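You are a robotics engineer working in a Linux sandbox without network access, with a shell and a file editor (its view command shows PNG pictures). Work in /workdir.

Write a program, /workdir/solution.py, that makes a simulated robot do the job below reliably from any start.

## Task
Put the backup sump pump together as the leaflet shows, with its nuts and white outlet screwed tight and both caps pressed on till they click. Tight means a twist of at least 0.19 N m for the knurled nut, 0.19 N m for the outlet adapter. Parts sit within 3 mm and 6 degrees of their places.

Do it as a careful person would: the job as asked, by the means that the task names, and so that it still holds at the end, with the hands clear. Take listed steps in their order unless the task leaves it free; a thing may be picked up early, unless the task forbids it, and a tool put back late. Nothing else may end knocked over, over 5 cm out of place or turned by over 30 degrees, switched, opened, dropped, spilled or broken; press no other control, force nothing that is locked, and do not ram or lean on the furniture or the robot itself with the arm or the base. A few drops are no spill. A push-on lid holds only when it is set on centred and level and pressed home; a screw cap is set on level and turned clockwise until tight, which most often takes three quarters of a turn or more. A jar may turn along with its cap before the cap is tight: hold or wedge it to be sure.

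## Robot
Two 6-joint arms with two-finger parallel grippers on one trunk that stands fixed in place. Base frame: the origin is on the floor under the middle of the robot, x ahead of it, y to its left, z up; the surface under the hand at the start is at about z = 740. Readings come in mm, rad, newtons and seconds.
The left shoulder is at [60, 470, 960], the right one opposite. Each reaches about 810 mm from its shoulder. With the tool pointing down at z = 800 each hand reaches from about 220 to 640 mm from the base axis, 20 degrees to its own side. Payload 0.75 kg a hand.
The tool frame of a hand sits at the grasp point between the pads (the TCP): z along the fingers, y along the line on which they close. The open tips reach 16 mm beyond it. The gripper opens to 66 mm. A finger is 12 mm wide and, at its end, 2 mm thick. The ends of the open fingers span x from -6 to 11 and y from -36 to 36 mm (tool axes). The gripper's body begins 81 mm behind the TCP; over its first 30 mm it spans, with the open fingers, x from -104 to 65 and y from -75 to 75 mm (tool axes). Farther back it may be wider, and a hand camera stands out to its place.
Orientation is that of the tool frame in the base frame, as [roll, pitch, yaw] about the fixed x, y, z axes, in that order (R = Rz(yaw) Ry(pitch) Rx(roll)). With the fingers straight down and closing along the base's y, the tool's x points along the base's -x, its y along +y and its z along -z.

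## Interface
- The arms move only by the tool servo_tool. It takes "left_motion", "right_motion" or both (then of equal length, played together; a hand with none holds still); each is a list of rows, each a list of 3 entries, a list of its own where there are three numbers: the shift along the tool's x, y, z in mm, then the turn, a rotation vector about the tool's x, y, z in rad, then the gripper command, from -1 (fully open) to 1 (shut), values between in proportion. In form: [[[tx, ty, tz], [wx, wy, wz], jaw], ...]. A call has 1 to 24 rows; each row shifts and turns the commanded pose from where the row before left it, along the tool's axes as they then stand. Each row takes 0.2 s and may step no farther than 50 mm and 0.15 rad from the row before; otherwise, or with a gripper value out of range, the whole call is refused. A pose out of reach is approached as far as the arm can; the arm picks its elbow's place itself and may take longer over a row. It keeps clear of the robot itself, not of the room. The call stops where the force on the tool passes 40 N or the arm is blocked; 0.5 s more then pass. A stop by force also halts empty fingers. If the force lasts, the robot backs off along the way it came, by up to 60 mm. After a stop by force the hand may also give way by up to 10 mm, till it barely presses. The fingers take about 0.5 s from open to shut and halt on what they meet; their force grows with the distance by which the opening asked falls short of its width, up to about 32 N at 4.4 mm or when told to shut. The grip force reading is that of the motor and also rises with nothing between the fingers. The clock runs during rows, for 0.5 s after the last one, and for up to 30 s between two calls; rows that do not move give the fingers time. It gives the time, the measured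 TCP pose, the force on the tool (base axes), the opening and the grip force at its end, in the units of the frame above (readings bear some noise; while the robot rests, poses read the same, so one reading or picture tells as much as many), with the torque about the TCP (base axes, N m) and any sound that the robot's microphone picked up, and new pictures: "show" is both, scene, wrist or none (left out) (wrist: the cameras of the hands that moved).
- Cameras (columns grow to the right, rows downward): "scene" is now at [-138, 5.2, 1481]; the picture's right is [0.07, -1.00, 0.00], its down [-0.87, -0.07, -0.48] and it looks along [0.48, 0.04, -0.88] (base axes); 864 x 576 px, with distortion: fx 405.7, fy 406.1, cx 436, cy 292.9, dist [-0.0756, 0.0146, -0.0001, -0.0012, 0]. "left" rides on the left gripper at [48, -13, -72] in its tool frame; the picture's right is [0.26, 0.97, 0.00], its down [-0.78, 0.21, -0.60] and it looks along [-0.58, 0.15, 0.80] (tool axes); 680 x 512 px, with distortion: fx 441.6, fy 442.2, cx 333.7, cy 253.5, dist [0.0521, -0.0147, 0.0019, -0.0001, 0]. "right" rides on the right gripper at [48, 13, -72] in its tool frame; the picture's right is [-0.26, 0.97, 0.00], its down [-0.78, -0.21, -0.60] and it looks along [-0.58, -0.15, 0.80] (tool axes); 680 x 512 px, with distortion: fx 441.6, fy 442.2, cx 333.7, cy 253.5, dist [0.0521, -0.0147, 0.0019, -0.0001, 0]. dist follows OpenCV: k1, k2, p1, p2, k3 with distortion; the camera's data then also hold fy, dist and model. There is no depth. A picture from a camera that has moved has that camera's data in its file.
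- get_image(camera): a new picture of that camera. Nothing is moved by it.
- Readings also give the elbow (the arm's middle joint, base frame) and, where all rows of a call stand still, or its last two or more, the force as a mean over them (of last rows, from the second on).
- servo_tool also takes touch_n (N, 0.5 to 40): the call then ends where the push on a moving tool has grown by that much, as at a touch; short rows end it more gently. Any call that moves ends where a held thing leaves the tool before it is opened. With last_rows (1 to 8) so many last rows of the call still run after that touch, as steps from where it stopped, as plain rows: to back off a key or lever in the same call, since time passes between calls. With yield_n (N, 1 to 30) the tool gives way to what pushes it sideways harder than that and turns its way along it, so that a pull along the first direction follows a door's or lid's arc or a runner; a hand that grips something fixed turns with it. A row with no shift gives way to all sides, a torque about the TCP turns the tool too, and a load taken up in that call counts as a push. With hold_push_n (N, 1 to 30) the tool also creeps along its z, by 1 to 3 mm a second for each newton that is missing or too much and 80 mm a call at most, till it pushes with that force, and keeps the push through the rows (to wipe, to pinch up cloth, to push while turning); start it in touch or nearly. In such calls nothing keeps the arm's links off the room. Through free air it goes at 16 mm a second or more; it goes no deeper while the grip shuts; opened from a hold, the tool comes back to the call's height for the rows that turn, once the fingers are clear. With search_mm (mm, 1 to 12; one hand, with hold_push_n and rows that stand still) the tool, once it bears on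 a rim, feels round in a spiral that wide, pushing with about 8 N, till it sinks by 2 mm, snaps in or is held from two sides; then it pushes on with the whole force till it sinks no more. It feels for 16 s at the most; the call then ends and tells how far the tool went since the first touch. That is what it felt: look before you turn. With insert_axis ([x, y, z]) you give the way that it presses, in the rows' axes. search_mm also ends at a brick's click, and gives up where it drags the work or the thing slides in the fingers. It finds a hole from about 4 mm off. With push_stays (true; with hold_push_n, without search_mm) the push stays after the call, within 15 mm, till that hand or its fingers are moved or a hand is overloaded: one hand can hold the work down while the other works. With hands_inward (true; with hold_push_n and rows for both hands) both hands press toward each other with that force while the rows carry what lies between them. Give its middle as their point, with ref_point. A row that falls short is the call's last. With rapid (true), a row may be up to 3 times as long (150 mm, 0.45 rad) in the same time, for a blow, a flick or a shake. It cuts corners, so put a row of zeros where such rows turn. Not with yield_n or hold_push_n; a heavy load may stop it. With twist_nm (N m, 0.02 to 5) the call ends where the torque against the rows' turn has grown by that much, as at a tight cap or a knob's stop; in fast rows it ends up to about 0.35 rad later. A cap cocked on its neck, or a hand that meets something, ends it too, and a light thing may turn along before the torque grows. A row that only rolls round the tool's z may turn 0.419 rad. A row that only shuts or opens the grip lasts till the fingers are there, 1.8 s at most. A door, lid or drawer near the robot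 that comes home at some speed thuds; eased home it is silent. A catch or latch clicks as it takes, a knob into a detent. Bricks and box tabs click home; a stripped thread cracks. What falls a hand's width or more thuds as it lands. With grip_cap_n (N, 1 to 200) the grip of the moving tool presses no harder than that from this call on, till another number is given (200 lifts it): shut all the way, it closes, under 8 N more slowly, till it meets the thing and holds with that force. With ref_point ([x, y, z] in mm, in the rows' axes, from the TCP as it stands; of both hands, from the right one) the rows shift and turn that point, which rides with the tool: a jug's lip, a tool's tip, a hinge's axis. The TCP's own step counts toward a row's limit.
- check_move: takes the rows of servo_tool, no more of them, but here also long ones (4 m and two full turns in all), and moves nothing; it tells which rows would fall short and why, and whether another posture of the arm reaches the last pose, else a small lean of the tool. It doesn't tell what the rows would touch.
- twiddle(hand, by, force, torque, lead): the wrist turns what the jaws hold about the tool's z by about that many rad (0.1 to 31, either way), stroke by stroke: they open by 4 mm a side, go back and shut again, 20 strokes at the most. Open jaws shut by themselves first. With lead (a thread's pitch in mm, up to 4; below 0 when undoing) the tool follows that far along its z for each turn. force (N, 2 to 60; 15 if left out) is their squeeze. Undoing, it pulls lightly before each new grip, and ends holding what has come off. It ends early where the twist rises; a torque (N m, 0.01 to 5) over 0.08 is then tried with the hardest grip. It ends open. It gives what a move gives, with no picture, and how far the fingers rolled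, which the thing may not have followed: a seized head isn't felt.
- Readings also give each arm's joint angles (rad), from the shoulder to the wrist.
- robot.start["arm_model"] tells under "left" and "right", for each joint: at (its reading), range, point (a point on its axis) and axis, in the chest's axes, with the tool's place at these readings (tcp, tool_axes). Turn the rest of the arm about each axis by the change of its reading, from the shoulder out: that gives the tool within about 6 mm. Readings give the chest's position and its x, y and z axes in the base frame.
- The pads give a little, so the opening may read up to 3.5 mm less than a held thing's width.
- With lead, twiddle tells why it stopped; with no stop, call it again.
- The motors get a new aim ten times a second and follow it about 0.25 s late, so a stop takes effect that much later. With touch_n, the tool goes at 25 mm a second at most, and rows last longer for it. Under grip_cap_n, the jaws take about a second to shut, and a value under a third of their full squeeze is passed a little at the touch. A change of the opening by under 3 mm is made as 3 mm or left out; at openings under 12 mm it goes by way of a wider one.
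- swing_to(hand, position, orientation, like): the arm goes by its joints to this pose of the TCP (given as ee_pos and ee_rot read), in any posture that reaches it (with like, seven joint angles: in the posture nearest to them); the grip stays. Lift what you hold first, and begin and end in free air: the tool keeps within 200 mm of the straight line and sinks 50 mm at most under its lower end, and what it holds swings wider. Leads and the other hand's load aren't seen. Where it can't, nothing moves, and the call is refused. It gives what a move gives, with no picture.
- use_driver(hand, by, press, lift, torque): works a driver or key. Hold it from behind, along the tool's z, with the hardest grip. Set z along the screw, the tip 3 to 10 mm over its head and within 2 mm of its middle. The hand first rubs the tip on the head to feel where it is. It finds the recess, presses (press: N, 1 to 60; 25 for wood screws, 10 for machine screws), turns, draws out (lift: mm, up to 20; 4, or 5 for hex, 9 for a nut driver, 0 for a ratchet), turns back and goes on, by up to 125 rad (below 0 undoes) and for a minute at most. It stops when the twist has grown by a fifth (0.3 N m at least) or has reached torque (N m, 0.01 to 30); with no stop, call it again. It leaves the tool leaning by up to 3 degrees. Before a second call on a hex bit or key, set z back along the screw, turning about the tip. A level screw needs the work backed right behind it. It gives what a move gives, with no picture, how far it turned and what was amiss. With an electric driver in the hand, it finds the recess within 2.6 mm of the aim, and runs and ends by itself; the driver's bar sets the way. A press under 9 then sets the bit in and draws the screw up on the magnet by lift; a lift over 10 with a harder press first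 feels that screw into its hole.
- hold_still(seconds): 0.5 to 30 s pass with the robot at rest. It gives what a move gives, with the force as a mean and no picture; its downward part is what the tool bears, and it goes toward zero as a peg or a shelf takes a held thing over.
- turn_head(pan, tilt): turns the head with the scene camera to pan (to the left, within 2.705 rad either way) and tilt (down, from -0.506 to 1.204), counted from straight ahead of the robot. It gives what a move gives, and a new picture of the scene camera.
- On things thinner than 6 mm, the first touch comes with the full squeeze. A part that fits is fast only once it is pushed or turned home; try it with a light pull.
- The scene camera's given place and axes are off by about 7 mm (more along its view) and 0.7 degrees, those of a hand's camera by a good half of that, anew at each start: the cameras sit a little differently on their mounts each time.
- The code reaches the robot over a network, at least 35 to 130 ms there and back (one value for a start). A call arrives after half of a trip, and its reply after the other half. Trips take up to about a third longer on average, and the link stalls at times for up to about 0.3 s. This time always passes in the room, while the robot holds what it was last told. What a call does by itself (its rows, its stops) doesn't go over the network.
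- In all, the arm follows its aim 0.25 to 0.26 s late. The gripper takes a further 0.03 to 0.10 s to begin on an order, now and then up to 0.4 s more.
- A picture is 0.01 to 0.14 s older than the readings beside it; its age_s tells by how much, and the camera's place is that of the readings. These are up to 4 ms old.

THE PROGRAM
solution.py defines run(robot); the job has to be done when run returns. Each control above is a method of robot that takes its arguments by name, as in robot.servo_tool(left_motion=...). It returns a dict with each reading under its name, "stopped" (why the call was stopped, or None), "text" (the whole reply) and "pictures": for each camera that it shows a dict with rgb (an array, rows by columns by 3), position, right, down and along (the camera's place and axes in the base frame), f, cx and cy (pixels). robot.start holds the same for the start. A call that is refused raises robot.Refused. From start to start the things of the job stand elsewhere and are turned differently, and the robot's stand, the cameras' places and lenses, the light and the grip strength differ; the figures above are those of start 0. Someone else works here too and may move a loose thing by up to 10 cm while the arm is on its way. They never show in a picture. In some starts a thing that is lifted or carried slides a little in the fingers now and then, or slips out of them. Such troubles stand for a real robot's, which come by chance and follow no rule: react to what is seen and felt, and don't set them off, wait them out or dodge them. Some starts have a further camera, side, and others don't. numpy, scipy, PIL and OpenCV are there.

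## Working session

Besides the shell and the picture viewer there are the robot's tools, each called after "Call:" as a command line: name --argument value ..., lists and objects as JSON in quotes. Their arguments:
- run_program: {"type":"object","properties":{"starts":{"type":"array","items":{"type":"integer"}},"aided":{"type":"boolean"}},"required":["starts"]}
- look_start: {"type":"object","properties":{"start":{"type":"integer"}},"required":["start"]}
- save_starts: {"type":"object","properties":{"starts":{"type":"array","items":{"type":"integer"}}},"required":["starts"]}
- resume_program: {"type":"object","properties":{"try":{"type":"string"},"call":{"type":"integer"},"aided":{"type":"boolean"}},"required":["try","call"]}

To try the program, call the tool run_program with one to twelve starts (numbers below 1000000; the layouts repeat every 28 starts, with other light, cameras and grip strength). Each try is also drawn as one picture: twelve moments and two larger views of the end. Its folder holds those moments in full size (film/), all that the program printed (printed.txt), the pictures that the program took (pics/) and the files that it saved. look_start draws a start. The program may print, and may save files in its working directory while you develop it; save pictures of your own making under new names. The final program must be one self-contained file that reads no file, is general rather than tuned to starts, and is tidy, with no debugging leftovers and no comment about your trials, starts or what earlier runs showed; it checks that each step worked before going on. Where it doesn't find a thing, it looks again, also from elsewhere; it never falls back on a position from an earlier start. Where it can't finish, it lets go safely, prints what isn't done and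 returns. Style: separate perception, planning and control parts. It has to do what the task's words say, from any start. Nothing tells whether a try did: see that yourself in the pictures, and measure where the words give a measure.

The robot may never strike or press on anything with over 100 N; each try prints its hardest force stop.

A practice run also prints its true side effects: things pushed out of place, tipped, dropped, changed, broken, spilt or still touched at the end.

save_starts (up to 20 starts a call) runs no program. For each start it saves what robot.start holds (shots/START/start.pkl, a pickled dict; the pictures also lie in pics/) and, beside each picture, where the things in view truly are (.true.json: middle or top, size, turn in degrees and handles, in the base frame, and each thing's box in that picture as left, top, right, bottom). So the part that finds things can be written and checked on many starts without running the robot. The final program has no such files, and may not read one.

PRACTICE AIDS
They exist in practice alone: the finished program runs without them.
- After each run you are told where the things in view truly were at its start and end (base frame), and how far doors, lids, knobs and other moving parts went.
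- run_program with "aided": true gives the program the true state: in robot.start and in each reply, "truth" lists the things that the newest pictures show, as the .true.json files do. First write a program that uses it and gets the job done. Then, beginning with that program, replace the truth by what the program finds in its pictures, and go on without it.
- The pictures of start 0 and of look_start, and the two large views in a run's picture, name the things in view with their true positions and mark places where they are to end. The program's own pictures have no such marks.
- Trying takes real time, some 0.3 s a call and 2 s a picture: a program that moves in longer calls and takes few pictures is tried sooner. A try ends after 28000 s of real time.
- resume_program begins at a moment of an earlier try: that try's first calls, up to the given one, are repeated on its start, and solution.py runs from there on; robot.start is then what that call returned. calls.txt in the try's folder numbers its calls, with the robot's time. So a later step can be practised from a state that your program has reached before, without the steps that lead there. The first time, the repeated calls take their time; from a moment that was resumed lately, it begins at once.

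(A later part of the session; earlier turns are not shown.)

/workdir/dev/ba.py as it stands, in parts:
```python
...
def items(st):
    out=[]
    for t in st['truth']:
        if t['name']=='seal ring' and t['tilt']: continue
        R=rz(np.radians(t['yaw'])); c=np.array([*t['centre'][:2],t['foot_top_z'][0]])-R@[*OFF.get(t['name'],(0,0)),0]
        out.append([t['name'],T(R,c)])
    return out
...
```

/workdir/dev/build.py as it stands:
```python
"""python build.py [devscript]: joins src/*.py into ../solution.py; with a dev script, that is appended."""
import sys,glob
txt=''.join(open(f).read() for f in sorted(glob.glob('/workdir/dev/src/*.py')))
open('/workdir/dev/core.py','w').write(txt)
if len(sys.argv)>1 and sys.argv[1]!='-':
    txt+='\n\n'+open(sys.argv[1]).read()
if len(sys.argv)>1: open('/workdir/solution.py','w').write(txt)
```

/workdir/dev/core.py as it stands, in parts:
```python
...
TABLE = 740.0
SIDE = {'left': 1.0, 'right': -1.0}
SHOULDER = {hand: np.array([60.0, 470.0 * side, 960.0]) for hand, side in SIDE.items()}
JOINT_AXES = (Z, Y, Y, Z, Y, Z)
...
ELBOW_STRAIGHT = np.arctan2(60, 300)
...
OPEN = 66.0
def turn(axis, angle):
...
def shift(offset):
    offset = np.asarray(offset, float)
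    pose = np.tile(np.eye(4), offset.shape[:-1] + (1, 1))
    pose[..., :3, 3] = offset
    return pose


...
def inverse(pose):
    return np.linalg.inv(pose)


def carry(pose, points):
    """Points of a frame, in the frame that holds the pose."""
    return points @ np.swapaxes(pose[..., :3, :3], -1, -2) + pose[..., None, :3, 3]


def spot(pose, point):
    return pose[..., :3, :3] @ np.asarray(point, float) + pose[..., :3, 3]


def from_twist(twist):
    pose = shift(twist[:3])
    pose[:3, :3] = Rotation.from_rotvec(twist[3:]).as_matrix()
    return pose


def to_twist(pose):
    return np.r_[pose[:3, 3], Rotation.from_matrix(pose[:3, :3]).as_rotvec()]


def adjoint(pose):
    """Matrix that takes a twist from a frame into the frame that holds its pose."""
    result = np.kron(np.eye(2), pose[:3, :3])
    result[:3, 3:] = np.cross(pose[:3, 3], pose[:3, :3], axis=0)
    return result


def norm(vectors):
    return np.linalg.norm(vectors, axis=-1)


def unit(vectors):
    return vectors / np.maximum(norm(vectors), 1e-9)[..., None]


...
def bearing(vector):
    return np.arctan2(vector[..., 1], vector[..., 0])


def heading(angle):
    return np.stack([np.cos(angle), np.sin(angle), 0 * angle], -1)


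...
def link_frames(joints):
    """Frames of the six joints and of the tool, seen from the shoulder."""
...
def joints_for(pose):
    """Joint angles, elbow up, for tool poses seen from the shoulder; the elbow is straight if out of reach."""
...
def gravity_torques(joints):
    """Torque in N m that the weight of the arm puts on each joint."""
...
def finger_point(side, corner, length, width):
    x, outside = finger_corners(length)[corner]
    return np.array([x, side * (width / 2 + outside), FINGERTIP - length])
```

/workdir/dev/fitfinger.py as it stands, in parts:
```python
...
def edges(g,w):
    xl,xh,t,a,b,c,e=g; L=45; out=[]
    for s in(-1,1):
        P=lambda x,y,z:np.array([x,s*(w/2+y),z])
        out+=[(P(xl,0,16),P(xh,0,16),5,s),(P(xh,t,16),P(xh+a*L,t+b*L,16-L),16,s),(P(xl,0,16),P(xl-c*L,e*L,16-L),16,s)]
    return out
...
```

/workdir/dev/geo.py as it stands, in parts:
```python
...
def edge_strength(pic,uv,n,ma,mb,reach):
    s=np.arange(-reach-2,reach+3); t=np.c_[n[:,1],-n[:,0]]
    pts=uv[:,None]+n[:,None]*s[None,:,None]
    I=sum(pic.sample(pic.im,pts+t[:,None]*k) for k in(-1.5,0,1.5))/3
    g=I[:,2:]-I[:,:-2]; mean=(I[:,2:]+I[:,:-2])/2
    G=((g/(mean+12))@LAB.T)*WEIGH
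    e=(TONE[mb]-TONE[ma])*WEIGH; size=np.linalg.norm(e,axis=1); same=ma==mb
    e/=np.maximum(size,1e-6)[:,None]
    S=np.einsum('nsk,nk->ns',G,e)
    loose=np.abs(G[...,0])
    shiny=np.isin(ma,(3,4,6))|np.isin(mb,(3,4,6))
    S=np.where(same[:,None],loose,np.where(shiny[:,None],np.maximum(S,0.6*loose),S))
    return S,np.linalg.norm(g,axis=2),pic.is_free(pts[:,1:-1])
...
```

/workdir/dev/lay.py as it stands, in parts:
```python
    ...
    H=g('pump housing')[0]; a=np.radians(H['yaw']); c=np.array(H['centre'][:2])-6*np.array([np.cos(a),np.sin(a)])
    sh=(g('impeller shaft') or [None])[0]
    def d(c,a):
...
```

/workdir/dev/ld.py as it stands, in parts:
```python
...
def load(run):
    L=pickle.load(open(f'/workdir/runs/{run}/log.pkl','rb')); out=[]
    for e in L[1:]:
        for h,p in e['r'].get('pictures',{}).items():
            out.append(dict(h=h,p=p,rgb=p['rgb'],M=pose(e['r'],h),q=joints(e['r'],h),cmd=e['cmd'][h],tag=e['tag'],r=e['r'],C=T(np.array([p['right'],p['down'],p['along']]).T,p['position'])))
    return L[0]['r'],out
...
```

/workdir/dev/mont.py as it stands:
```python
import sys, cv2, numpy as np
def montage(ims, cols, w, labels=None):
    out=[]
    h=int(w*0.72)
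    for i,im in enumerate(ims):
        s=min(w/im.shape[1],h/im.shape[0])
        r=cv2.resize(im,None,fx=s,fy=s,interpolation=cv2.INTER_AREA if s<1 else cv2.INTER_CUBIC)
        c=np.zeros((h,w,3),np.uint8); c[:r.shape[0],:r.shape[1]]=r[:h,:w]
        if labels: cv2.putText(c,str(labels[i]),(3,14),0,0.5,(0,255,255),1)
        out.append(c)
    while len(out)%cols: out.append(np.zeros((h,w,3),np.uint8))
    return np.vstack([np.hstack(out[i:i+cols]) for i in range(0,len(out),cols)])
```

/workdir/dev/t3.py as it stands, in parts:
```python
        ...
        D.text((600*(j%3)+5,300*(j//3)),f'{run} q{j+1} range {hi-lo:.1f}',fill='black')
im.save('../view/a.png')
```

View /workdir/view/a.png

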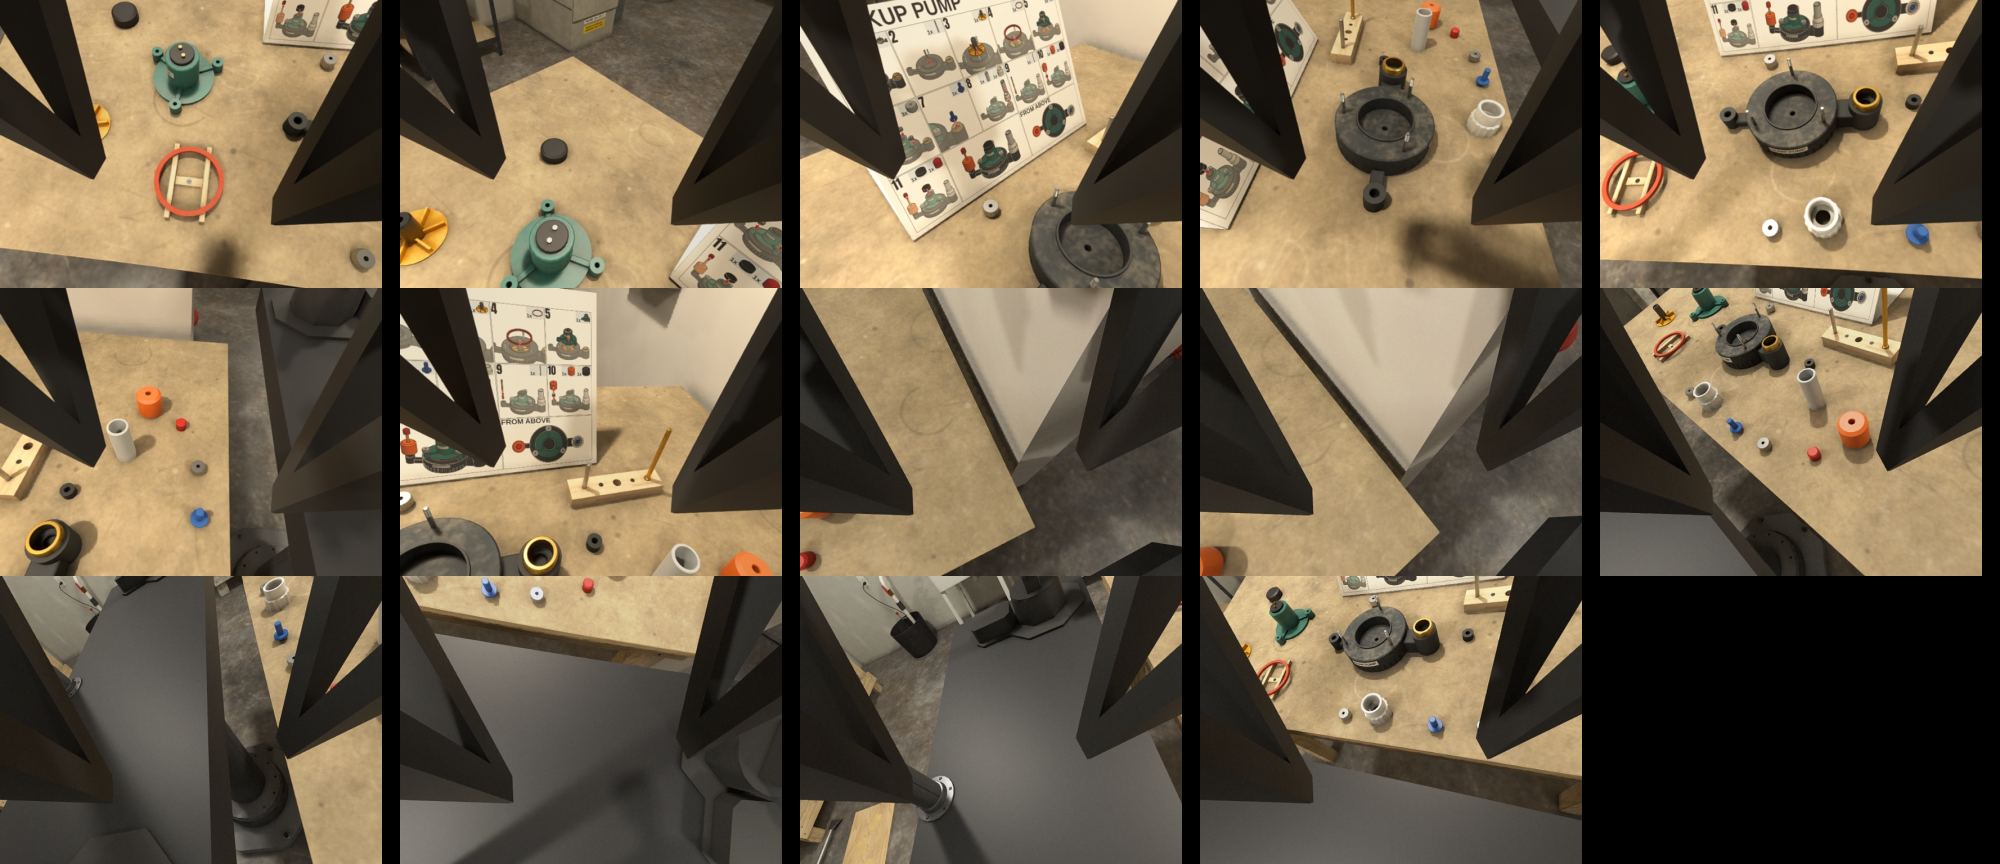

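```bash
cd /workdir/dev; cat > src/20_parts.py <<'E'


# ======================================================================================
# The parts of the pump
# ======================================================================================

MATERIALS = ('table', 'wood', 'dark', 'steel', 'brass', 'white', 'grey', 'green', 'yellow', 'red', 'orange', 'blue')


class Shape:
    """A rigid thing made of upright bodies of revolution and of boxes.

    A body is (x, y, profile). Its profile names materials and lists (radius, height) corners, from the
    bottom round the outside to the top. A box is (low corner, high corner, yaw, material). The solids are
    upright tubes (x, y, inner radius, outer radius, bottom, top) that stand in for it in collision checks.
    """

    def __init__(self, *bodies, boxes=(), solids=None):
        faces, rims = [], []
        for x, y, profile in bodies:
            corners, material = [], 0
            for entry in profile:
                if isinstance(entry, str):
                    material = MATERIALS.index(entry)
                else:
                    corners.append((*entry, material))
            faces += [(x, y, *a[:2], *b) for a, b in zip(corners, corners[1:])]
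            normals = [unit(np.array([b[1] - a[1], a[0] - b[0]])) for a, b in zip(corners, corners[1:])]
            for corner, below, above in zip(corners, normals[:1] + normals, normals + normals[-1:]):
                if corner[0] > 0:
                    rims.append((x, y, *corner[:2], *unit(below + above)))
        self.faces, self.rims = np.array(faces, float).reshape(-1, 7), np.array(rims, float).reshape(-1, 6)
        self.boxes = [(np.array(low, float), np.array(high, float), turn(Z, yaw)[:3, :3]) for low, high, yaw, _ in boxes]
        self.materials = np.array([face[6] for face in faces] + [MATERIALS.index(box[3]) for box in boxes])
        self.hull = self.outline(np.array([0.0, 0.0, 1e4]), 8.0)[0]
        self.height, self.radius = self.hull[:, 2].max(), norm(self.hull[:, :2]).max()
        self.solids = np.array(solids or [(0, 0, 0, self.radius, 0, self.height)], float)
        self.round = len(bodies) == 1 and not boxes

    def cast(self, origin, rays):
        """Distance along each ray to the shape (infinite for a miss) and the face that it meets."""
        x, y, r0, z0, r1, z1, _ = self.faces.T
        ox, oy, (dx, dy, dz) = origin[0] - x, origin[1] - y, rays.T[:, :, None]
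        flat = z0 == z1
        with np.errstate(all='ignore'):
            slope = np.where(flat, 0, (r1 - r0) / (z1 - z0))
            radius = r0 + slope * (origin[2] - z0)
            a, b = dx * dx + dy * dy - (slope * dz) ** 2, ox * dx + oy * dy - radius * slope * dz
            root = np.sqrt(b * b - a * (ox * ox + oy * oy - radius * radius))
            depth = np.full(a.shape, np.inf)
            for t in ((-b - root) / a, (-b + root) / a):
                z = origin[2] + t * dz
                depth = np.where(~flat & (t > 0) & ((z - z0) * (z - z1) <= 0) & (t < depth), t, depth)
            t = (z0 - origin[2]) / dz
            radius = np.hypot(ox + t * dx, oy + t * dy)
            depth = np.where(flat & (t > 0) & ((radius - r0) * (radius - r1) <= 0), t, depth)
            for low, high, axes in self.boxes:
                a, b = (low - origin @ axes) / (rays @ axes), (high - origin @ axes) / (rays @ axes)
                near, far = np.minimum(a, b).max(1), np.maximum(a, b).min(1)
                depth = np.c_[depth, np.where((near < far) & (near > 0), near, np.inf)]
        return depth.min(1), depth.argmin(1)

    def outline(self, eye, step):
        """Points, tangents and outward normals of all lines that may show as edges from the eye."""
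        lines = []

        def add(points, tangents, normals):
            lines.append(np.hstack(np.broadcast_arrays(points, tangents, normals)))

        def add_straight(start, end, normal):
            count = max(1, int(norm(end - start) / step))
            add(start + np.outer((np.arange(count) + 0.5) / count, end - start), unit(end - start), normal)

        up = np.array([0, 0, 1.0])
        for x, y, radius, z, outward, upward in self.rims:
            count = int(np.clip(2 * np.pi * radius / step, 8, 120))
            radial = heading((np.arange(count) + 0.5) * 2 * np.pi / count)
            add((x, y, z) + radius * radial, np.cross(up, radial), outward * radial + upward * up)
        for x, y, r0, z0, r1, z1, _ in self.faces:
            outward, upward = unit(np.array([z1 - z0, r0 - r1]))
            sight = eye - (x, y, z0)
            if outward > 0.2 and z1 - z0 > 0.7 * step:
                cosine = (r0 - upward * sight[2] / outward) / max(norm(sight[:2]), 1e-6)
                for radial in heading(bearing(sight) + np.arccos(cosine) * np.array([-1, 1])) if abs(cosine) < 1 else ():
                    add_straight((x, y, z0) + r0 * radial, (x, y, z1) + r1 * radial, outward * radial + upward * up)
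        for low, high, axes in self.boxes:
            for a, b in itertools.combinations(np.array(list(itertools.product((0, 1), repeat=3))), 2):
                if np.abs(a - b).sum() == 1:
                    add_straight(axes @ np.where(a, high, low), axes @ np.where(b, high, low), axes @ unit(a + b - 1.0))
        return np.hsplit(np.vstack(lines), 3)


def lathe(*profile, solids=None):
    return Shape((0, 0, profile), solids=solids)


STUD_ANGLES = np.radians([90, 210, 330])
STUDS = 64 * heading(STUD_ANGLES)[:, :2]
OUTLET, SOCKET = (118.0, 0.0), (-116.0, 0.0)
PINS = ((-8.0, 0.0), (8.0, 0.0))

SHAPES = {
    'housing': Shape(
        (0, 0, ['dark', (0, 0), (73, 0), (76, 3), (76, 43), (74, 46), (44, 46), (44, 50), (41, 50), (41, 22),
                (4.5, 22), (4.5, 2)]),
        (*OUTLET, ['dark', (0, 0), (25, 0), (25, 50), (19.6, 50), 'brass', (19.6, 60), (17.8, 62), (14.7, 62),
                   (14.7, 42), 'dark', (9, 42), (9, 10)]),
        (*SOCKET, ['dark', (0, 0), (15, 0), (15, 30), (6.5, 30), (4.7, 28.5), (4.7, 5)]),
        *[(x, y, ['dark', (2.8, 46), (2.8, 70), 'steel', (2.8, 83), (2, 84), (0, 84)]) for x, y in STUDS],
        boxes=[((70, -15, 0), (98, 15, 30), 0, 'dark'), ((-105, -9, 0), (-70, 9, 17), 0, 'dark')],
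        solids=[(0, 0, 0, 76, 0, 22), (0, 0, 41, 76, 0, 46), (0, 0, 41, 44, 0, 50), (85, 0, 0, 17, 0, 30),
                (*OUTLET, 0, 25, 0, 42), (*OUTLET, 14.7, 25, 0, 50), (*OUTLET, 14.7, 19.6, 0, 62),
                (*SOCKET, 0, 15, 0, 30), (-82, 0, 0, 10, 0, 17), (-95, 0, 0, 10, 0, 17),
                *[(x, y, 0, 3, 0, 84) for x, y in STUDS]]),
    'shaft': lathe('steel', (0, 0), (2.7, 0), (4, 1.5), (4, 74.5), (2.7, 76), (0, 76)),
    'impeller': lathe('yellow', (4.3, 0), (38, 0), (38, 3), (12, 3), 'dark', (12, 49.5), (10, 52), (4.3, 52), (4.3, 0),
                      solids=[(0, 0, 0, 38, 0, 14), (0, 0, 0, 12, 0, 52)]),
    'ring': lathe('red', (45.7, 0), (53, 0), (53, 6), (45.7, 6), (45.7, 0), solids=[(0, 0, 45.7, 53, 0, 6)]),
    'motor': Shape(
        (0, 0, ['green', (0, 0), (55, 0), (55, 5.5), (28, 5.5), (28, 60), (26, 62), (20, 62), 'dark', (20, 67), (0, 67)]),
        *[(x, y, ['green', (3.3, 0), (10, 0), (10, 20), (3.3, 20), 'dark', (3.3, 0)]) for x, y in STUDS],
        *[(x, y, ['brass', (2.9, 67), (2.9, 73), (0, 73)]) for x, y in PINS],
        solids=[(0, 0, 0, 55, 0, 12), (0, 0, 0, 28, 0, 62), (0, 0, 0, 20, 0, 67), (0, 0, 0, 11, 0, 73),
                *[(x, y, 0, 10, 0, 20) for x, y in STUDS]]),
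    'nut': lathe('steel', (3, 0), (8, 0), (8, 3.9), (12.3, 3.9), (12.3, 16.3), (11.6, 17), (3, 17), 'dark', (3, 0)),
    'poppet': lathe('blue', (0, 0), (6.3, 0), (6.3, 8), (13.4, 8), (13.4, 12), (5.9, 12), (5.9, 37), (5, 38), (0, 38),
                    solids=[(0, 0, 0, 13.4, 0, 12), (0, 0, 0, 5.9, 0, 38)]),
    'adapter': lathe('white', (20, 0), (25.8, 0), (25.8, 24), (21.5, 24), (21.5, 47), (18, 47), (17, 45.5), (17, 25),
                     (10.7, 25), 'dark', (10.7, 12), solids=[(0, 0, 0, 25.8, 0, 24), (0, 0, 0, 21.5, 0, 47)]),
    'riser': lathe('grey', (13, 0), (15.5, 0), (16.7, 1.2), (16.7, 78.8), (15.5, 80), (13, 80), (13, 0)),
    'rod': lathe('brass', (0, 0), (2.7, 0), (4, 1.5), (4, 18), (6.2, 18), (6.2, 21), (4, 21), (4, 133.5), (2.7, 135),
                 (0, 135), solids=[(0, 0, 0, 4, 0, 135), (0, 0, 0, 6.2, 18, 21)]),
    'bumper': lathe('dark', (4.3, 0), (11, 0), (11, 14), (4.3, 14), (4.3, 0)),
    'float': lathe('orange', (5.5, 0), (19, 0), (24, 5), (24, 45), (19, 50), (5.5, 50), (5.5, 0)),
    'cap': lathe('dark', (0, 0), (24.7, 0), (24.7, 17), (20, 20), (0, 20)),
    'stop': lathe('red', (0, 0), (10.4, 0), (10.4, 15.5), (8, 19), (0, 19)),
}
E
cat > src/30_vision.py <<'E'


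# ======================================================================================
# Perception: single pictures
# ======================================================================================

# Brightness, red over green and blue over green, as logarithms.
TONE_AXES = np.array([[1 / 3, 1 / 3, 1 / 3], [1, -1, 0], [0, -1, 1]], np.float32)
TONE_WEIGHTS = np.array([0.6, 1.3, 1.3])
# Each material's tone against that of the bench top, and its spread.
TONES, TONE_SPREADS = np.array([
    [(-0.05, 0.00, 0.00), (0.25, 0.04, 0.05)],
    [(0.20, -0.02, 0.02), (0.20, 0.04, 0.06)],
    [(-0.90, -0.15, 0.22), (0.35, 0.07, 0.09)],
    [(0.00, -0.12, 0.20), (0.40, 0.06, 0.09)],
    [(-0.20, 0.15, -0.60), (0.40, 0.12, 0.30)],
    [(0.25, -0.11, 0.18), (0.30, 0.05, 0.08)],
    [(0.00, -0.14, 0.22), (0.30, 0.05, 0.08)],
    [(-0.45, -0.55, 0.17), (0.35, 0.18, 0.10)],
    [(-0.10, 0.22, -0.80), (0.35, 0.12, 0.30)],
    [(-0.35, 0.75, 0.15), (0.30, 0.22, 0.12)],
    [(-0.10, 0.55, -0.35), (0.30, 0.18, 0.25)],
    [(-0.35, -0.65, 0.70), (0.35, 0.20, 0.20)],
], np.float32).transpose(1, 0, 2)
SHINY = [MATERIALS.index(name) for name in ('steel', 'brass', 'grey')]


class Picture:
    """One undistorted picture of a hand camera. Poses and points given to it are in the camera's frame."""

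    def __init__(self, data):
        self.lens = np.array([[data['f'], 0, data['cx']], [0, data.get('fy', data['f']), data['cy']], [0, 0, 1.0]])
        distortion = np.array(data.get('dist', np.zeros(5)), float)
        self.rgb = cv2.undistort(np.ascontiguousarray(data['rgb']), self.lens, distortion)
        self.smooth = cv2.GaussianBlur(self.rgb.astype(np.float32), (0, 0), 0.7)
        self.tone = np.log(cv2.GaussianBlur(self.smooth, (0, 0), 0.8) + 12) @ TONE_AXES.T
        self.size = np.array(self.rgb.shape[1::-1])
        inside = cv2.undistort(np.full(self.rgb.shape[:2], 255, np.uint8), self.lens, distortion)
        self.free = cv2.erode(inside, np.ones((5, 5)), borderValue=0) > 250
        self.bench = np.zeros(3, np.float32)
        self.maps = {}

    def project(self, points):
        pixels = points @ self.lens.T
        return pixels[..., :2] / np.maximum(pixels[..., 2:], 1e-3)

    def rays(self, pixels):
        return unit(np.c_[pixels, np.ones(len(pixels))] @ np.linalg.inv(self.lens).T)

    def grid(self, step, low=(0, 0), high=None):
        high = self.size if high is None else high
        return np.stack(np.meshgrid(np.arange(low[0], high[0], step), np.arange(low[1], high[1], step)), -1)

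    def at(self, layer, pixels):
        index = np.clip(np.rint(pixels), 0, self.size - 1).astype(int)
        return layer[index[..., 1], index[..., 0]]

    def hide_fingers(self, mount, width):
        hidden = np.zeros(self.free.shape, np.uint8)
        for side in (-1, 1):
            finger = [finger_point(side, corner, length, width) for corner in range(4) for length in (0, 80)]
            root = [(x, side * (width / 2 + y), z) for y in (8, 34)
                    for x, z in ((15, -32), (26, -44), (30, -56), (30, -70), (-10, -70), (-10, -32))]
            for points in (finger, root):
                pixels = self.project(carry(inverse(mount), np.array(points, float)))
                cv2.fillConvexPoly(hidden, cv2.convexHull(np.clip(pixels, -9000, 9000).astype(np.int32)), 1)
        self.free &= cv2.dilate(hidden, np.ones((9, 9), np.uint8)) == 0

    def likeness(self, material):
        """Map from 0 to 1 of how much each pixel looks like the material rather than the bench top."""
        if material not in self.maps:
            def density(index):
                distance = (((self.tone - self.bench - TONES[index]) / TONE_SPREADS[index]) ** 2).sum(-1)
                return (1 + distance / 8) ** -5.5 / TONE_SPREADS[index].prod()
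            if 'bench' not in self.maps:
                self.maps['bench'] = density(0)
            own = density(material)
            self.maps[material] = own / (own + 1.0 + (self.maps['bench'] if material else 0))
        return self.maps[material]

    def find_edges(self, pixels, normals, behind, ahead, reach):
        """Offset along each normal to the likeliest edge between two materials, and its strength (0 for none)."""
        line = pixels[:, None] + normals[:, None] * np.arange(-reach - 2, reach + 3)[:, None]
        along = normals[:, None, ::-1] * (1, -1)
        colour = sum(cv2.remap(self.smooth, (line + along * k).astype(np.float32), None, cv2.INTER_LINEAR,
                               borderMode=cv2.BORDER_REPLICATE) for k in (-1.5, 0, 1.5)) / 3
        step = colour[:, 2:] - colour[:, :-2]
        change = (step / ((colour[:, 2:] + colour[:, :-2]) / 2 + 12)) @ TONE_AXES.T * TONE_WEIGHTS
        expected = np.einsum('nsk,nk->ns', change, unit((TONES[ahead] - TONES[behind]) * TONE_WEIGHTS))
        shading, shiny = np.abs(change[..., 0]), np.isin(behind, SHINY) | np.isin(ahead, SHINY)
        expected = np.where(shiny[:, None], np.maximum(expected, 0.6 * shading), expected)
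        contrast = np.where((behind == ahead)[:, None], shading, expected)[:, 1:-1].clip(0)
        size = norm(step)
        peak = (size[:, 1:-1] >= size[:, :-2]) & (size[:, 1:-1] > size[:, 2:]) & self.at(self.free, line[:, 2:-2])
        strength = peak * contrast / (contrast + 0.12)
        offsets = np.arange(-reach, reach + 1)
        best, rows = (strength * np.exp(-(offsets / reach) ** 2)).argmax(1), np.arange(len(pixels))
        before, top, after = (size[rows, best + k] for k in range(3))
        fine = np.clip(0.5 * (before - after) / np.minimum(before - 2 * top + after, -1e-6), -0.5, 0.5)
        return offsets[best] + fine, strength[rows, best] * (strength[rows, best] > 0.13)


def nominal_mount(hand):
    axes = turn(Z, np.radians(-14.8) * SIDE[hand]) @ turn(Y, np.radians(-36.6)) @ turn(Z, np.pi / 2)
    return shift((48, -13 * SIDE[hand], -72)) @ axes


def fit_mount(hand, pictures):
    """The camera's true pose on the tool, from the edges of the open fingers."""
    points, directions, insides = [], [], []
    for side in (-1, 1):
        for start, end, count in (((0, 0), (1, 0), 5), ((2, 0), (2, 45), 16), ((0, 0), (0, 45), 16)):
            a, b = finger_point(side, *start, OPEN), finger_point(side, *end, OPEN)
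            points += list(a + np.outer((np.arange(count) + 0.7) / (count + 0.4), b - a))
            directions += [b - a] * count
            insides += [(0, side * (OPEN / 2 + 6), -12)] * count
    points, directions, insides = np.array(points), np.array(directions), np.array(insides)
    dark, table = np.full(len(points), MATERIALS.index('dark')), np.zeros(len(points), int)

    def mount(error):
        return shift(error[:3]) @ nominal_mount(hand) @ from_twist(np.r_[0, 0, 0, error[3:]])

    def seen(error, what):
        return pictures[0].project(carry(inverse(mount(error)), what))

    error = np.zeros(6)
    for reach in (40, 30, 20, 12, 8, 5, 4):
        pixels = seen(error, points)
        normals = unit(seen(error, points + 0.01 * directions) - pixels)[:, ::-1] * (-1, 1)
        normals *= np.sign(((pixels - seen(error, insides)) * normals).sum(1))[:, None]
        offsets, strengths = np.array([p.find_edges(pixels, normals, dark, table, reach) for p in pictures]).swapaxes(0, 1)
        weights = strengths * (strengths > 0.55) * pictures[0].at(pictures[0].free, pixels) / max(0.5, reach / 8)

        def misfit(trial):
            moved = ((seen(trial, points) - pixels) * normals).sum(1)
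            return np.r_[((moved - offsets) * weights).ravel(), trial / (4, 3, 5, 0.006, 0.006, 0.006)]
        error = least_squares(misfit, error, loss='soft_l1', x_scale='jac').x
    return mount(error)


def cast_scene(scene, rays):
    """Depth, index in the scene (-1 for none), face and material that each ray meets first."""
    depth = np.full(len(rays), np.inf)
    owner, face, material = np.full(len(rays), -1), np.zeros(len(rays), int), np.zeros(len(rays), int)
    for index, (shape, pose) in enumerate(scene):
        middle = spot(pose, (0, 0, shape.height / 2))
        near = np.flatnonzero(middle @ middle - (rays @ middle) ** 2 < shape.radius ** 2 + shape.height ** 2 / 4 + 4)
        if len(near):
            distance, hit = shape.cast(inverse(pose)[:3, 3], rays[near] @ pose[:3, :3])
            first = distance < depth[near]
            near, hit = near[first], hit[first]
            depth[near], owner[near], face[near], material[near] = distance[first], index, hit, shape.materials[hit]
    return depth, owner, face, material


def visible_edges(picture, shape, pose, others):
    """Edge points of a shape that the picture should show: points, pixels, normals and the materials on both sides."""
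    eye = inverse(pose)[:3, 3]
    scene = [(shape, pose)] + others
    points, tangents, outward = shape.outline(eye, 5 * norm(eye - (0, 0, shape.height / 2)) / picture.lens[0, 0])
    placed = carry(pose, points + 0.08 * outward)
    shown = np.flatnonzero((placed[:, 2] > 20) & picture.at(picture.free, picture.project(placed)))
    shown = shown[cast_scene(scene, unit(placed[shown]))[0] > norm(placed[shown])]
    points, pixels = points[shown], picture.project(carry(pose, points[shown]))
    normals = unit(picture.project(carry(pose, points + 0.1 * tangents[shown])) - pixels)[:, ::-1] * (-1, 1)
    beside = np.vstack([pixels + normals * offset for offset in (-0.6, 0.6, -2.2, 2.2)])
    _, owner, face, material = (layer.reshape(4, -1) for layer in cast_scene(scene, picture.rays(beside)))
    face = face + 1000 * owner
    clean = (face[0] != face[1]) & (material[:2] == material[2:]).all(0)
    clean &= (material[0] != material[1]) | (face[:2] == face[2:]).all(0)
    return points[clean], pixels[clean], normals[clean], material[0, clean], material[1, clean]


def pixel_motion(picture, pose, points, directions):
    """How far each point's pixel moves along a direction for each component of a twist in the shape's frame."""
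    placed = carry(pose, points)
    gradient = directions * np.diag(picture.lens)[:2] / placed[:, 2:]
    gradient = np.c_[gradient, -(gradient * placed[:, :2]).sum(1) / placed[:, 2]] @ pose[:3, :3]
    return np.c_[gradient, np.cross(points, gradient)]


@dataclass
class Cover:
    """How well colours agree with a shape's silhouette."""
    score: float = 0.0
    offset: np.ndarray = None
    area: float = 0.0
    share: float = 0.0
    on_bench: float = 0.0


def match_colours(picture, shape, pose, others, reach=0.0):
    """Slide a shape's silhouette by up to reach pixels to where its colours are inside it and not round it."""
    hull = carry(pose, shape.hull)
    if hull[:, 2].max() < 20:
        return Cover()
    corners = picture.project(hull[hull[:, 2] > 10])
    pad = 4 + 0.08 * min(np.ptp(corners, axis=0).max(), 400)
    low, high = np.maximum(corners.min(0) - pad, -reach - 30), np.minimum(corners.max(0) + pad, picture.size + reach + 30)
    if (high - low < 4).any():
        return Cover()
    step = max(1.2, np.sqrt((high - low).prod() / 2500))
    grid = picture.grid(step, low, high)
    pixels = grid.reshape(-1, 2)
    _, owner, _, material = cast_scene([(shape, pose)] + others, picture.rays(pixels))
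    own = owner == 0
    spread = [ndimage.binary_dilation(own.reshape(grid.shape[:2]), iterations=k).ravel() for k in (1, 2 + int(3 / step))]
    band = spread[1] & ~spread[0] & (owner < 0)
    if own.sum() < 8:
        return Cover()
    inside, outside = (np.flatnonzero(mask)[::1 + mask.sum() // 300] for mask in (own, band))
    stride = max(1.0, reach / 10)
    offsets = picture.grid(stride, (-reach, -reach), (reach + 0.5, reach + 0.5)).reshape(-1, 2)

    def mean_likeness(points, materials):
        moved = pixels[points] + offsets[:, None]
        free, value = picture.at(picture.free, moved), np.zeros(moved.shape[:2])
        for kind in np.unique(materials):
            value[:, materials == kind] = picture.at(picture.likeness(kind), moved[:, materials == kind])
        return (value * free).sum(1) / (free.sum(1) + 1e-6), free.sum(1) / max(len(points), 1)

    filled, share = mean_likeness(inside, material[inside])
    spilt, _ = mean_likeness(outside, np.full(len(outside), np.bincount(material[own]).argmax()))
    score = filled * (1 - 0.8 * spilt)
    best = (score * np.minimum(1, share / max(0.5 * share.max(), 1e-6)) - 0.05 * norm(offsets) / (reach + 1)).argmax()
    on_bench = mean_likeness(outside, np.zeros(len(outside), int))[0][best]
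    return Cover(score[best], offsets[best], share[best] * own.sum() * step ** 2, share[best], on_bench)


@dataclass
class Fit:
    """A shape's pose fitted to edges. The information and the pull are the edges' own, without the prior."""
    pose: np.ndarray
    information: np.ndarray
    pull: np.ndarray
    quality: float
    count: int
    surprise: float


def fit_edges(picture, shape, pose, prior, others, start=np.zeros(6), reach=6):
    """Fit a shape to a picture's edges, given the covariance of its pose; None if too little of it shows."""
    twist, stiffness = start.copy(), np.linalg.inv(prior)
    for reach in [r for r in (20, 13, 8, 5) if r <= reach] + [4, 3, 2]:
        fitted = pose @ from_twist(twist)
        points, pixels, normals, behind, ahead = visible_edges(picture, shape, fitted, others)
        if len(points) < 8:
            return None
        offsets, strengths = picture.find_edges(pixels, normals, behind, ahead, reach)
        motion = pixel_motion(picture, fitted, points, normals)
        blur = np.hypot(0.35, 0.2 * picture.lens[0, 0] / carry(fitted, points)[:, 2])
        step = np.zeros(6)
        for width in (reach, reach / 2, reach / 3, reach / 4):
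            misfit = offsets - motion @ step
            weights = strengths / (1 + (misfit / np.maximum(width, 1.5 * blur)) ** 2) ** 2
            weights = weights / blur ** 2 / max(1.0, weights.sum() / 14)
            information = motion.T @ (motion * weights[:, None])
            step = np.linalg.solve(information + stiffness, motion.T @ (weights * offsets) - stiffness @ twist)
        twist = twist + step
    misfit = offsets - motion @ step
    importance = np.where(behind == ahead, 0.3, 1.0)
    quality = importance @ ((strengths > 0) & (np.abs(misfit) < 0.6 + 1.5 * blur)) / importance.sum()
    return Fit(pose @ from_twist(twist), information, motion.T @ (weights * misfit), quality, len(points),
               twist @ stiffness @ twist)


def twist_for_offset(picture, shape, pose, prior, offset):
    """The likeliest twist that moves a shape's middle by an offset in pixels, and that middle's uncertainty."""
    hull = carry(pose, shape.hull)
    shown = (hull[:, 2] > 20) & picture.at(picture.free, picture.project(hull))
    middle = np.tile((shape.hull[shown] if shown.any() else shape.hull).mean(0), (2, 1))
    motion = pixel_motion(picture, pose, middle, np.eye(2))
    spread = motion @ prior @ motion.T
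    return prior @ motion.T @ np.linalg.solve(spread + np.eye(2), offset), np.sqrt(np.linalg.eigvalsh(spread)[-1])
E
cat > src/40_world.py <<'E'


# ======================================================================================
# Perception: one estimate of the arms' errors and of where all things are
# ======================================================================================

class ArmModel:
    """How an arm's true pose differs from its readings."""
    OFFSETS, SAG, BASE, WOBBLE, MOUNT = (slice(6 * i, 6 * i + 6) for i in range(5))
    SPREADS = np.r_[np.radians([1.5, 1.5, 2, 3, 2.5, 2]), np.radians([0, 0.08, 0.12, 0.5, 0.5, 0]),
                    [3.0] * 3, [0.008] * 3, [0.8] * 3, [0.004] * 3, [0.25] * 3, [0.002] * 3]

    def __init__(self, hand, slot):
        self.hand, self.slot = hand, slot
        self.errors = np.zeros(len(self.SPREADS))
        self.mount = nominal_mount(hand)
        self.joints, self.width = None, OPEN
        self.bench_tone = None

    def base(self):
        return shift(SHOULDER[self.hand]) @ from_twist(self.errors[self.BASE])

    def bend(self, joints):
        return self.errors[self.OFFSETS] + self.errors[self.SAG] * gravity_torques(joints)

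    def frames(self, joints):
        frames = [self.base() @ frame for frame in link_frames(joints + self.bend(joints))]
        return frames[:6] + [frames[6] @ from_twist(self.errors[self.WOBBLE])]

    def tool(self, joints=None):
        return self.frames(self.joints if joints is None else joints)[6]

    def camera_on_tool(self):
        return self.mount @ from_twist(self.errors[self.MOUNT])

    def camera(self):
        return self.tool() @ self.camera_on_tool()

    def readings_for(self, tool):
        """Joint readings at which the tool truly has this pose, and how far the elbow is then bent."""
        true = joints_for(inverse(self.base()) @ tool @ inverse(from_twist(self.errors[self.WOBBLE])))
        joints = true - self.bend(true - self.errors[self.OFFSETS])
        return joints, np.minimum(true[..., 2], joints[..., 2]) - ELBOW_STRAIGHT

    def locate(self, size):
        """The tool's pose, and its twist in the base frame for each of the estimate's errors."""
        frames = self.frames(self.joints)
        axes = np.array([adjoint(frame)[:, 3 + axis] for frame, axis in zip(frames, JOINT_AXES)]).T
        jacobian = np.zeros((6, size))
        jacobian[:, self.slot] = np.hstack([axes, axes * gravity_torques(self.joints), adjoint(self.base()),
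                                            adjoint(frames[6]), np.zeros((6, 6))])
        return frames[6], jacobian

    def correct(self, change):
        self.errors += change[self.slot]


class Thing:
    """A part or a piece of furniture. Its pose is given in the frame of what carries it, if anything does."""

    def __init__(self, name, slot):
        self.name, self.shape, self.slot = name, SHAPES[name], slot
        self.carrier, self.local = None, None
        self.misses = 0

    @property
    def known(self):
        return self.local is not None

    @property
    def pose(self):
        if self.carrier is None:
            return self.local
        return (self.carrier.tool() if isinstance(self.carrier, ArmModel) else self.carrier.pose) @ self.local

    @property
    def place(self):
        return self.pose[:3, 3]

    def locate(self, size):
        base, jacobian = self.carrier.locate(size) if self.carrier else (np.eye(4), np.zeros((6, size)))
        jacobian[:, self.slot] += adjoint(base @ self.local)
        return base @ self.local, jacobian

    def correct(self, change):
        if self.known:
            self.local = self.local @ from_twist(change[self.slot])


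def spread_of(across, up, tilt, yaw):
    """Covariance of a pose whose errors are given along and about the level and the upright axes."""
    return np.diag(np.square([across, across, up, tilt, tilt, yaw]))


def turned(covariance, pose):
    """A covariance given in the axes that hold a pose, in the pose's own axes."""
    axes = np.kron(np.eye(2), pose[:3, :3])
    return axes.T @ covariance @ axes


class World:
    """A Kalman filter over the arms' errors and the things' poses, fed by the edges in the pictures."""

    def __init__(self, names):
        count = len(ArmModel.SPREADS)
        self.arms = {hand: ArmModel(hand, slice(i * count, (i + 1) * count)) for i, hand in enumerate(SIDE)}
        self.things = [Thing(name, slice(2 * count + 6 * i, 2 * count + 6 * i + 6)) for i, name in enumerate(names)]
        self.covariance = np.diag(np.r_[ArmModel.SPREADS, ArmModel.SPREADS, np.ones(6 * len(names))] ** 2)
        self.size = len(self.covariance)

    def __getitem__(self, name):
        return next(thing for thing in self.things if thing.name == name)

    def known(self, but=()):
        return [thing for thing in self.things if thing.known and thing not in but]

    def put(self, thing, pose, covariance, carrier=None):
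        """Start a thing's estimate anew at a pose in the base frame, with a covariance in the base frame's axes."""
        base = np.eye(4) if carrier is None else carrier.locate(self.size)[0]
        thing.carrier, thing.local, thing.misses = carrier, inverse(base) @ pose, 0
        self.covariance[thing.slot], self.covariance[:, thing.slot] = 0, 0
        self.loosen(thing, covariance)

    def loosen(self, thing, covariance):
        self.covariance[thing.slot, thing.slot] += turned(covariance, thing.pose)

    def lose(self, thing):
        thing.carrier = thing.local = None

    def moved(self, hand, joints, width):
        """Take new readings. The part of the error that no model explains changes with the distance gone."""
        arm = self.arms[hand]
        gone = 0 if arm.joints is None else norm((joints - arm.joints) * (1, 1, 1, 0.7, 0.7, 0.4))
        arm.joints, arm.width = joints, width
        if gone > 0.003:
            keep = 0.96 * np.exp(-gone / 0.7)
            index = np.arange(self.size)[arm.slot][arm.WOBBLE]
            arm.errors[arm.WOBBLE] *= keep
            self.covariance[index] *= keep
            self.covariance[:, index] *= keep
            self.covariance[index, index] += (1 - keep ** 2) * arm.SPREADS[arm.WOBBLE] ** 2

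    def seen_from(self, hand, thing):
        """A thing's pose in a camera's frame, and that pose's twist for each of the estimate's errors."""
        arm = self.arms[hand]
        tool, motion = arm.locate(self.size)
        camera = tool @ arm.camera_on_tool()
        motion[:, arm.slot][:, arm.MOUNT] = adjoint(camera)
        pose, jacobian = thing.locate(self.size)
        return inverse(camera) @ pose, adjoint(inverse(pose)) @ (jacobian - motion)

    def scene(self, hand, but=()):
        to_camera = inverse(self.arms[hand].camera())
        return [(thing.shape, to_camera @ thing.pose) for thing in self.known(but)]

    def absorb(self, hand, thing, fit):
        total = np.zeros(self.size)
        for _ in range(3):
            pose, jacobian = self.seen_from(hand, thing)
            link = self.covariance @ jacobian.T
            gain = link @ np.linalg.inv(np.eye(6) + fit.information @ jacobian @ link)
            change = gain @ (fit.information @ (to_twist(inverse(pose) @ fit.pose) + jacobian @ total) + fit.pull) - total
            total += change
            for member in [*self.arms.values(), *self.things]:
                member.correct(change)
        self.covariance -= gain @ fit.information @ link.T
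        self.covariance = (self.covariance + self.covariance.T) / 2

    def develop(self, hand, picture):
        """Mask the fingers in a picture and take the bench top's colour from it."""
        arm = self.arms[hand]
        picture.hide_fingers(arm.camera_on_tool(), arm.width)
        pixels = picture.grid(8).reshape(-1, 2)
        rays, tone = picture.rays(pixels), picture.at(picture.tone, pixels)
        x, y, _ = self.on_plane(hand, rays, TABLE).T
        bare = picture.at(picture.free, pixels) & (cast_scene(self.scene(hand), rays)[1] < 0)
        bare &= (x > 240) & (x < 850) & (y > -460) & (y < 680) & (tone[:, 1] - tone[:, 2] > 0.15) & (tone[:, 0] > 3.9)
        if arm.bench_tone is not None:
            bare &= norm((tone - arm.bench_tone)[:, 1:]) < 0.12
        if bare.mean() > 0.04:
            tone = tone[bare][::3]
            support = (norm((tone[:, None] - tone[::4]) * (0.2, 1, 1)) < 0.05).sum(1)
            arm.bench_tone = np.median(tone[norm((tone - tone[support.argmax()]) * (0.2, 1, 1)) < 0.07], 0)
        picture.bench = np.median(tone, 0) if arm.bench_tone is None else arm.bench_tone
        return picture

    def on_plane(self, hand, rays, height):
        camera = self.arms[hand].camera()
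        rays = rays @ camera[:3, :3].T
        return camera[:3, 3] + rays * (height - camera[2, 3]) / np.minimum(rays[:, 2:], -1e-3)

    def track(self, hand, picture, thing):
        """Refine the estimate by a thing in a picture. True if it is there, False if not, None if it can't be told."""
        pose, jacobian = self.seen_from(hand, thing)
        hull = carry(pose, thing.shape.hull)
        if not ((hull[:, 2] > 20) & picture.at(picture.free, picture.project(hull))).any():
            return None
        prior = jacobian @ self.covariance @ jacobian.T + spread_of(0.05, 0.05, 1e-3, 1e-3)
        others = self.scene(hand, [thing])
        doubt = twist_for_offset(picture, thing.shape, pose, prior, np.zeros(2))[1]
        cover = match_colours(picture, thing.shape, pose, others, min(3.5 * doubt, 90) if doubt > 2 else 0)
        if cover.area < 60 or cover.area < (4 * doubt) ** 2 / 16:
            return None
        start = twist_for_offset(picture, thing.shape, pose, prior, cover.offset)[0]
        fit = fit_edges(picture, thing.shape, pose, prior, others, start, 3 + 1.5 * doubt)
        if fit is None:
            return None
        cover = match_colours(picture, thing.shape, fit.pose, others)
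        self.last = (fit, cover, doubt)
        if fit.quality < 0.55 or cover.score < 0.35 or fit.surprise > 40:
            return False if cover.share > 0.7 and fit.count > 15 else None
        self.absorb(hand, thing, fit)
        return True

    def observe(self, hand, picture, things=None):
        """Refine the estimate by a picture, large things first. Returns the things that were seen."""
        seen = []
        for thing in sorted(self.known() if things is None else things, key=lambda thing: -thing.shape.radius):
            there = self.track(hand, picture, thing) if thing.known else None
            if there is not None:
                thing.misses = 0 if there else thing.misses + 1
            if there:
                seen.append(thing)
        return seen
E
python build.py
cat > vis.py <<'E'
import pickle,json,sys,time
from core import *
from mont import montage
from lay import things as true_things
np.set_printoptions(precision=2,suppress=True,linewidth=200)
SHORT={'pump housing':'housing','impeller shaft':'shaft','impeller':'impeller','seal ring':'ring','pump motor':'motor','check poppet':'poppet','riser pipe':'riser','float rod':'rod','float bumper':'bumper','float':'float','knurled nut':'nut','terminal cap':'cap','outlet adapter':'adapter','float stop':'stop'}
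def true_pose(t):
    n=SHORT[t['name']];off={'housing':(6,0),'motor':(0,10.2)}.get(n,(0,0));M=shift(t['centre'])@turn(Z,np.radians(t['yaw']))@shift((-off[0],-off[1],-SHAPES[n].height/2))
    if t['tilt']==0: M[2,3]=t['foot_top_z'][0]
    return M
def rpose(r,h):
    M=shift(r[h+'_ee_pos']);M[:3,:3]=Rotation.from_euler('xyz',r[h+'_ee_rot']).as_matrix();return M
def views(run):
    L=pickle.load(open(f'/workdir/runs/{run}/log.pkl','rb'));out=[]
    for e in L[1:]:
        for h,p in e['r'].get('pictures',{}).items():
            if h in SIDE: out.append((h,joints_for(shift(-SHOULDER[h])@rpose(e['r'],h)),e['r'][h+'_gripper_width'],p))
    return out
def draw(pic,scene,scale=1,cols=None,gamma=0.75):
    im=cv2.resize((255*(pic.rgb[...,::-1]/255.)**gamma).astype(np.uint8),None,fx=scale,fy=scale,interpolation=cv2.INTER_CUBIC)
    for k,(sh,M) in enumerate(scene):
        _,uv,n,a,b=visible_edges(pic,sh,M,scene[:k]+scene[k+1:])
        for p in uv: cv2.circle(im,tuple(np.rint(((p+.5)*scale-.5)*4).astype(int)),4,cols[k] if cols else (0,255,0),-1,cv2.LINE_AA,2)
    return im
E
cat > t4.py <<'E'
from vis import *
import collections
data=collections.defaultdict(list);stats=collections.defaultdict(list)
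for s in map(int,sys.argv[1:]):
    V=views(f'015_start{s}');T=true_things(s);T=[t for t in T if t['name'] in SHORT]
    w=World([SHORT[t['name']] for t in T]);t0=time.time()
    for th,t in zip(w.things,T): w.put(th,true_pose(t),spread_of(.6,.3,.002,.01) if t['tilt']==0 else spread_of(1,3,.15,.01))
    for h in SIDE: w.arms[h].mount=fit_mount(h,[Picture(v[3]) for v in V if v[0]==h][:4])
    ims=[]
    for h,q,wd,p in V:
        w.moved(h,q,wd);pic=w.develop(h,Picture(p));o=[];res={}
        for th in sorted(w.things,key=lambda t:-t.shape.radius):
            w.last=None;r=res[th]=w.track(h,pic,th)
            if w.last: f,c,d=w.last;stats[th.name].append((r is True,r is False,f.quality,c.score,f.surprise,c.share,f.count));o.append('%s%s q%.2f c%.2f s%.0f d%.0f'%('' if r else '!' if r is False else '?',th.name,f.quality,c.score,f.surprise,d)) if not r else 0
        if len(sys.argv)<3: print(h,pic.bench,sum(r is True for r in res.values()),*o)
        sc=w.scene(h);ims.append(draw(pic,sc,cols=[(0,255,0) if res[t] else (0,0,255) for t in w.things]))
        if sum(r is True for r in res.values())>=2:
            px=pic.grid(2);_,own,face,mat=cast_scene(sc,pic.rays(px.reshape(-1,2)));own=own.reshape(px.shape[:2]);mat=mat.reshape(px.shape[:2]);free=pic.at(pic.free,px);tone=pic.at(pic.tone,px)-pic.bench
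            for k,th in enumerate(w.things):
                if res[th] is not None or True:
                    for m in np.unique(mat[own==k]):
                        mask=ndimage.binary_erosion((own==k)&(mat==m)&free)
                        if mask.sum()>3: data[(MATERIALS[m],th.name)].append(tone[mask][np.random.permutation(mask.sum())[:60]])
            band=ndimage.binary_dilation(own>=0,iterations=12)&~ndimage.binary_dilation(own>=0,iterations=2)&free
            data[('table','')].append(tone[band][np.random.permutation(band.sum())[:200]])
    print(s,round(time.time()-t0,1),*[np.degrees(a.errors[:6]) for a in w.arms.values()])
    cv2.imwrite('../view/a.png',montage(ims,4,500))
for n,a in stats.items():
    a=np.array(a);print(n,len(a),'ok',int(a[:,0].sum()),'bad',int(a[:,1].sum()),'q',np.percentile(a[:,2],[10,50]),'c',np.percentile(a[:,3],[10,50]),'s',np.percentile(a[:,4],[50,90]))
pickle.dump(dict(data),open('tones.pkl','wb'))
E
python t4.py 4
```

```text
left [ 5.04  0.1  -0.21] 4 ?housing q0.09 c0.06 s5 d44
left [ 5.11  0.1  -0.21] 2
left [ 5.04  0.1  -0.21] 3
left [ 5.01  0.1  -0.21] 9 ?shaft q0.50 c0.00 s0 d1
left [ 5.01  0.1  -0.21] 5
left [ 5.02  0.1  -0.22] 9
left [ 4.92  0.1  -0.22] 5 !shaft q0.78 c0.06 s0 d1
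right [ 4.99  0.08 -0.21] 1
right [ 4.91  0.08 -0.21] 0
right [ 4.98  0.08 -0.21] 3 !shaft q0.86 c0.10 s0 d1
right [ 5.01  0.08 -0.21] 11 !shaft q0.68 c0.08 s1 d1
right [ 5.06  0.08 -0.21] 10 !shaft q0.80 c0.08 s0 d1
right [ 5.    0.08 -0.2 ] 8
right [ 4.98  0.08 -0.2 ] 3 !shaft q0.82 c0.09 s0 d1
4 5.4 [-0.67 -0.13  0.03  2.35  0.23 -1.87] [ 1.41 -0.3   0.29 -4.23 -2.    0.66]
housing 10 ok 9 bad 0 q [0.67 0.78] c [0.67 0.84] s [0.72 2.15]
motor 7 ok 7 bad 0 q [0.82 0.85] c [0.91 0.94] s [0.28 1.45]
ring 4 ok 4 bad 0 q [0.81 0.86] c [0.81 0.85] s [0.58 1.  ]
impeller 3 ok 3 bad 0 q [0.76 0.8 ] c [0.56 0.6 ] s [0.23 0.74]
cap 3 ok 3 bad 0 q [0.96 0.97] c [0.79 0.89] s [0.3  0.85]
adapter 5 ok 5 bad 0 q [0.79 0.82] c [0.56 0.75] s [1.25 2.38]
float 6 ok 6 bad 0 q [0.84 0.96] c [0.88 0.91] s [0.77 1.52]
nut 15 ok 15 bad 0 q [0.74 0.85] c [0.46 0.67] s [0.2  0.56]
stop 6 ok 6 bad 0 q [0.97 0.99] c [0.77 0.9 ] s [0.15 0.85]
shaft 6 ok 0 bad 5 q [0.59 0.79] c [0.03 0.08] s [0.32 0.71]
riser 5 ok 5 bad 0 q [0.86 0.93] c [0.7  0.89] s [0.3  3.04]
poppet 4 ok 4 bad 0 q [0.81 0.84] c [0.88 0.91] s [0.66 0.76]
bumper 3 ok 3 bad 0 q [0.86 1.  ] c [0.75 0.8 ] s [0.37 0.4 ]
rod 3 ok 3 bad 0 q [0.87 0.9 ] c [0.83 0.85] s [0.28 1.84]
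```

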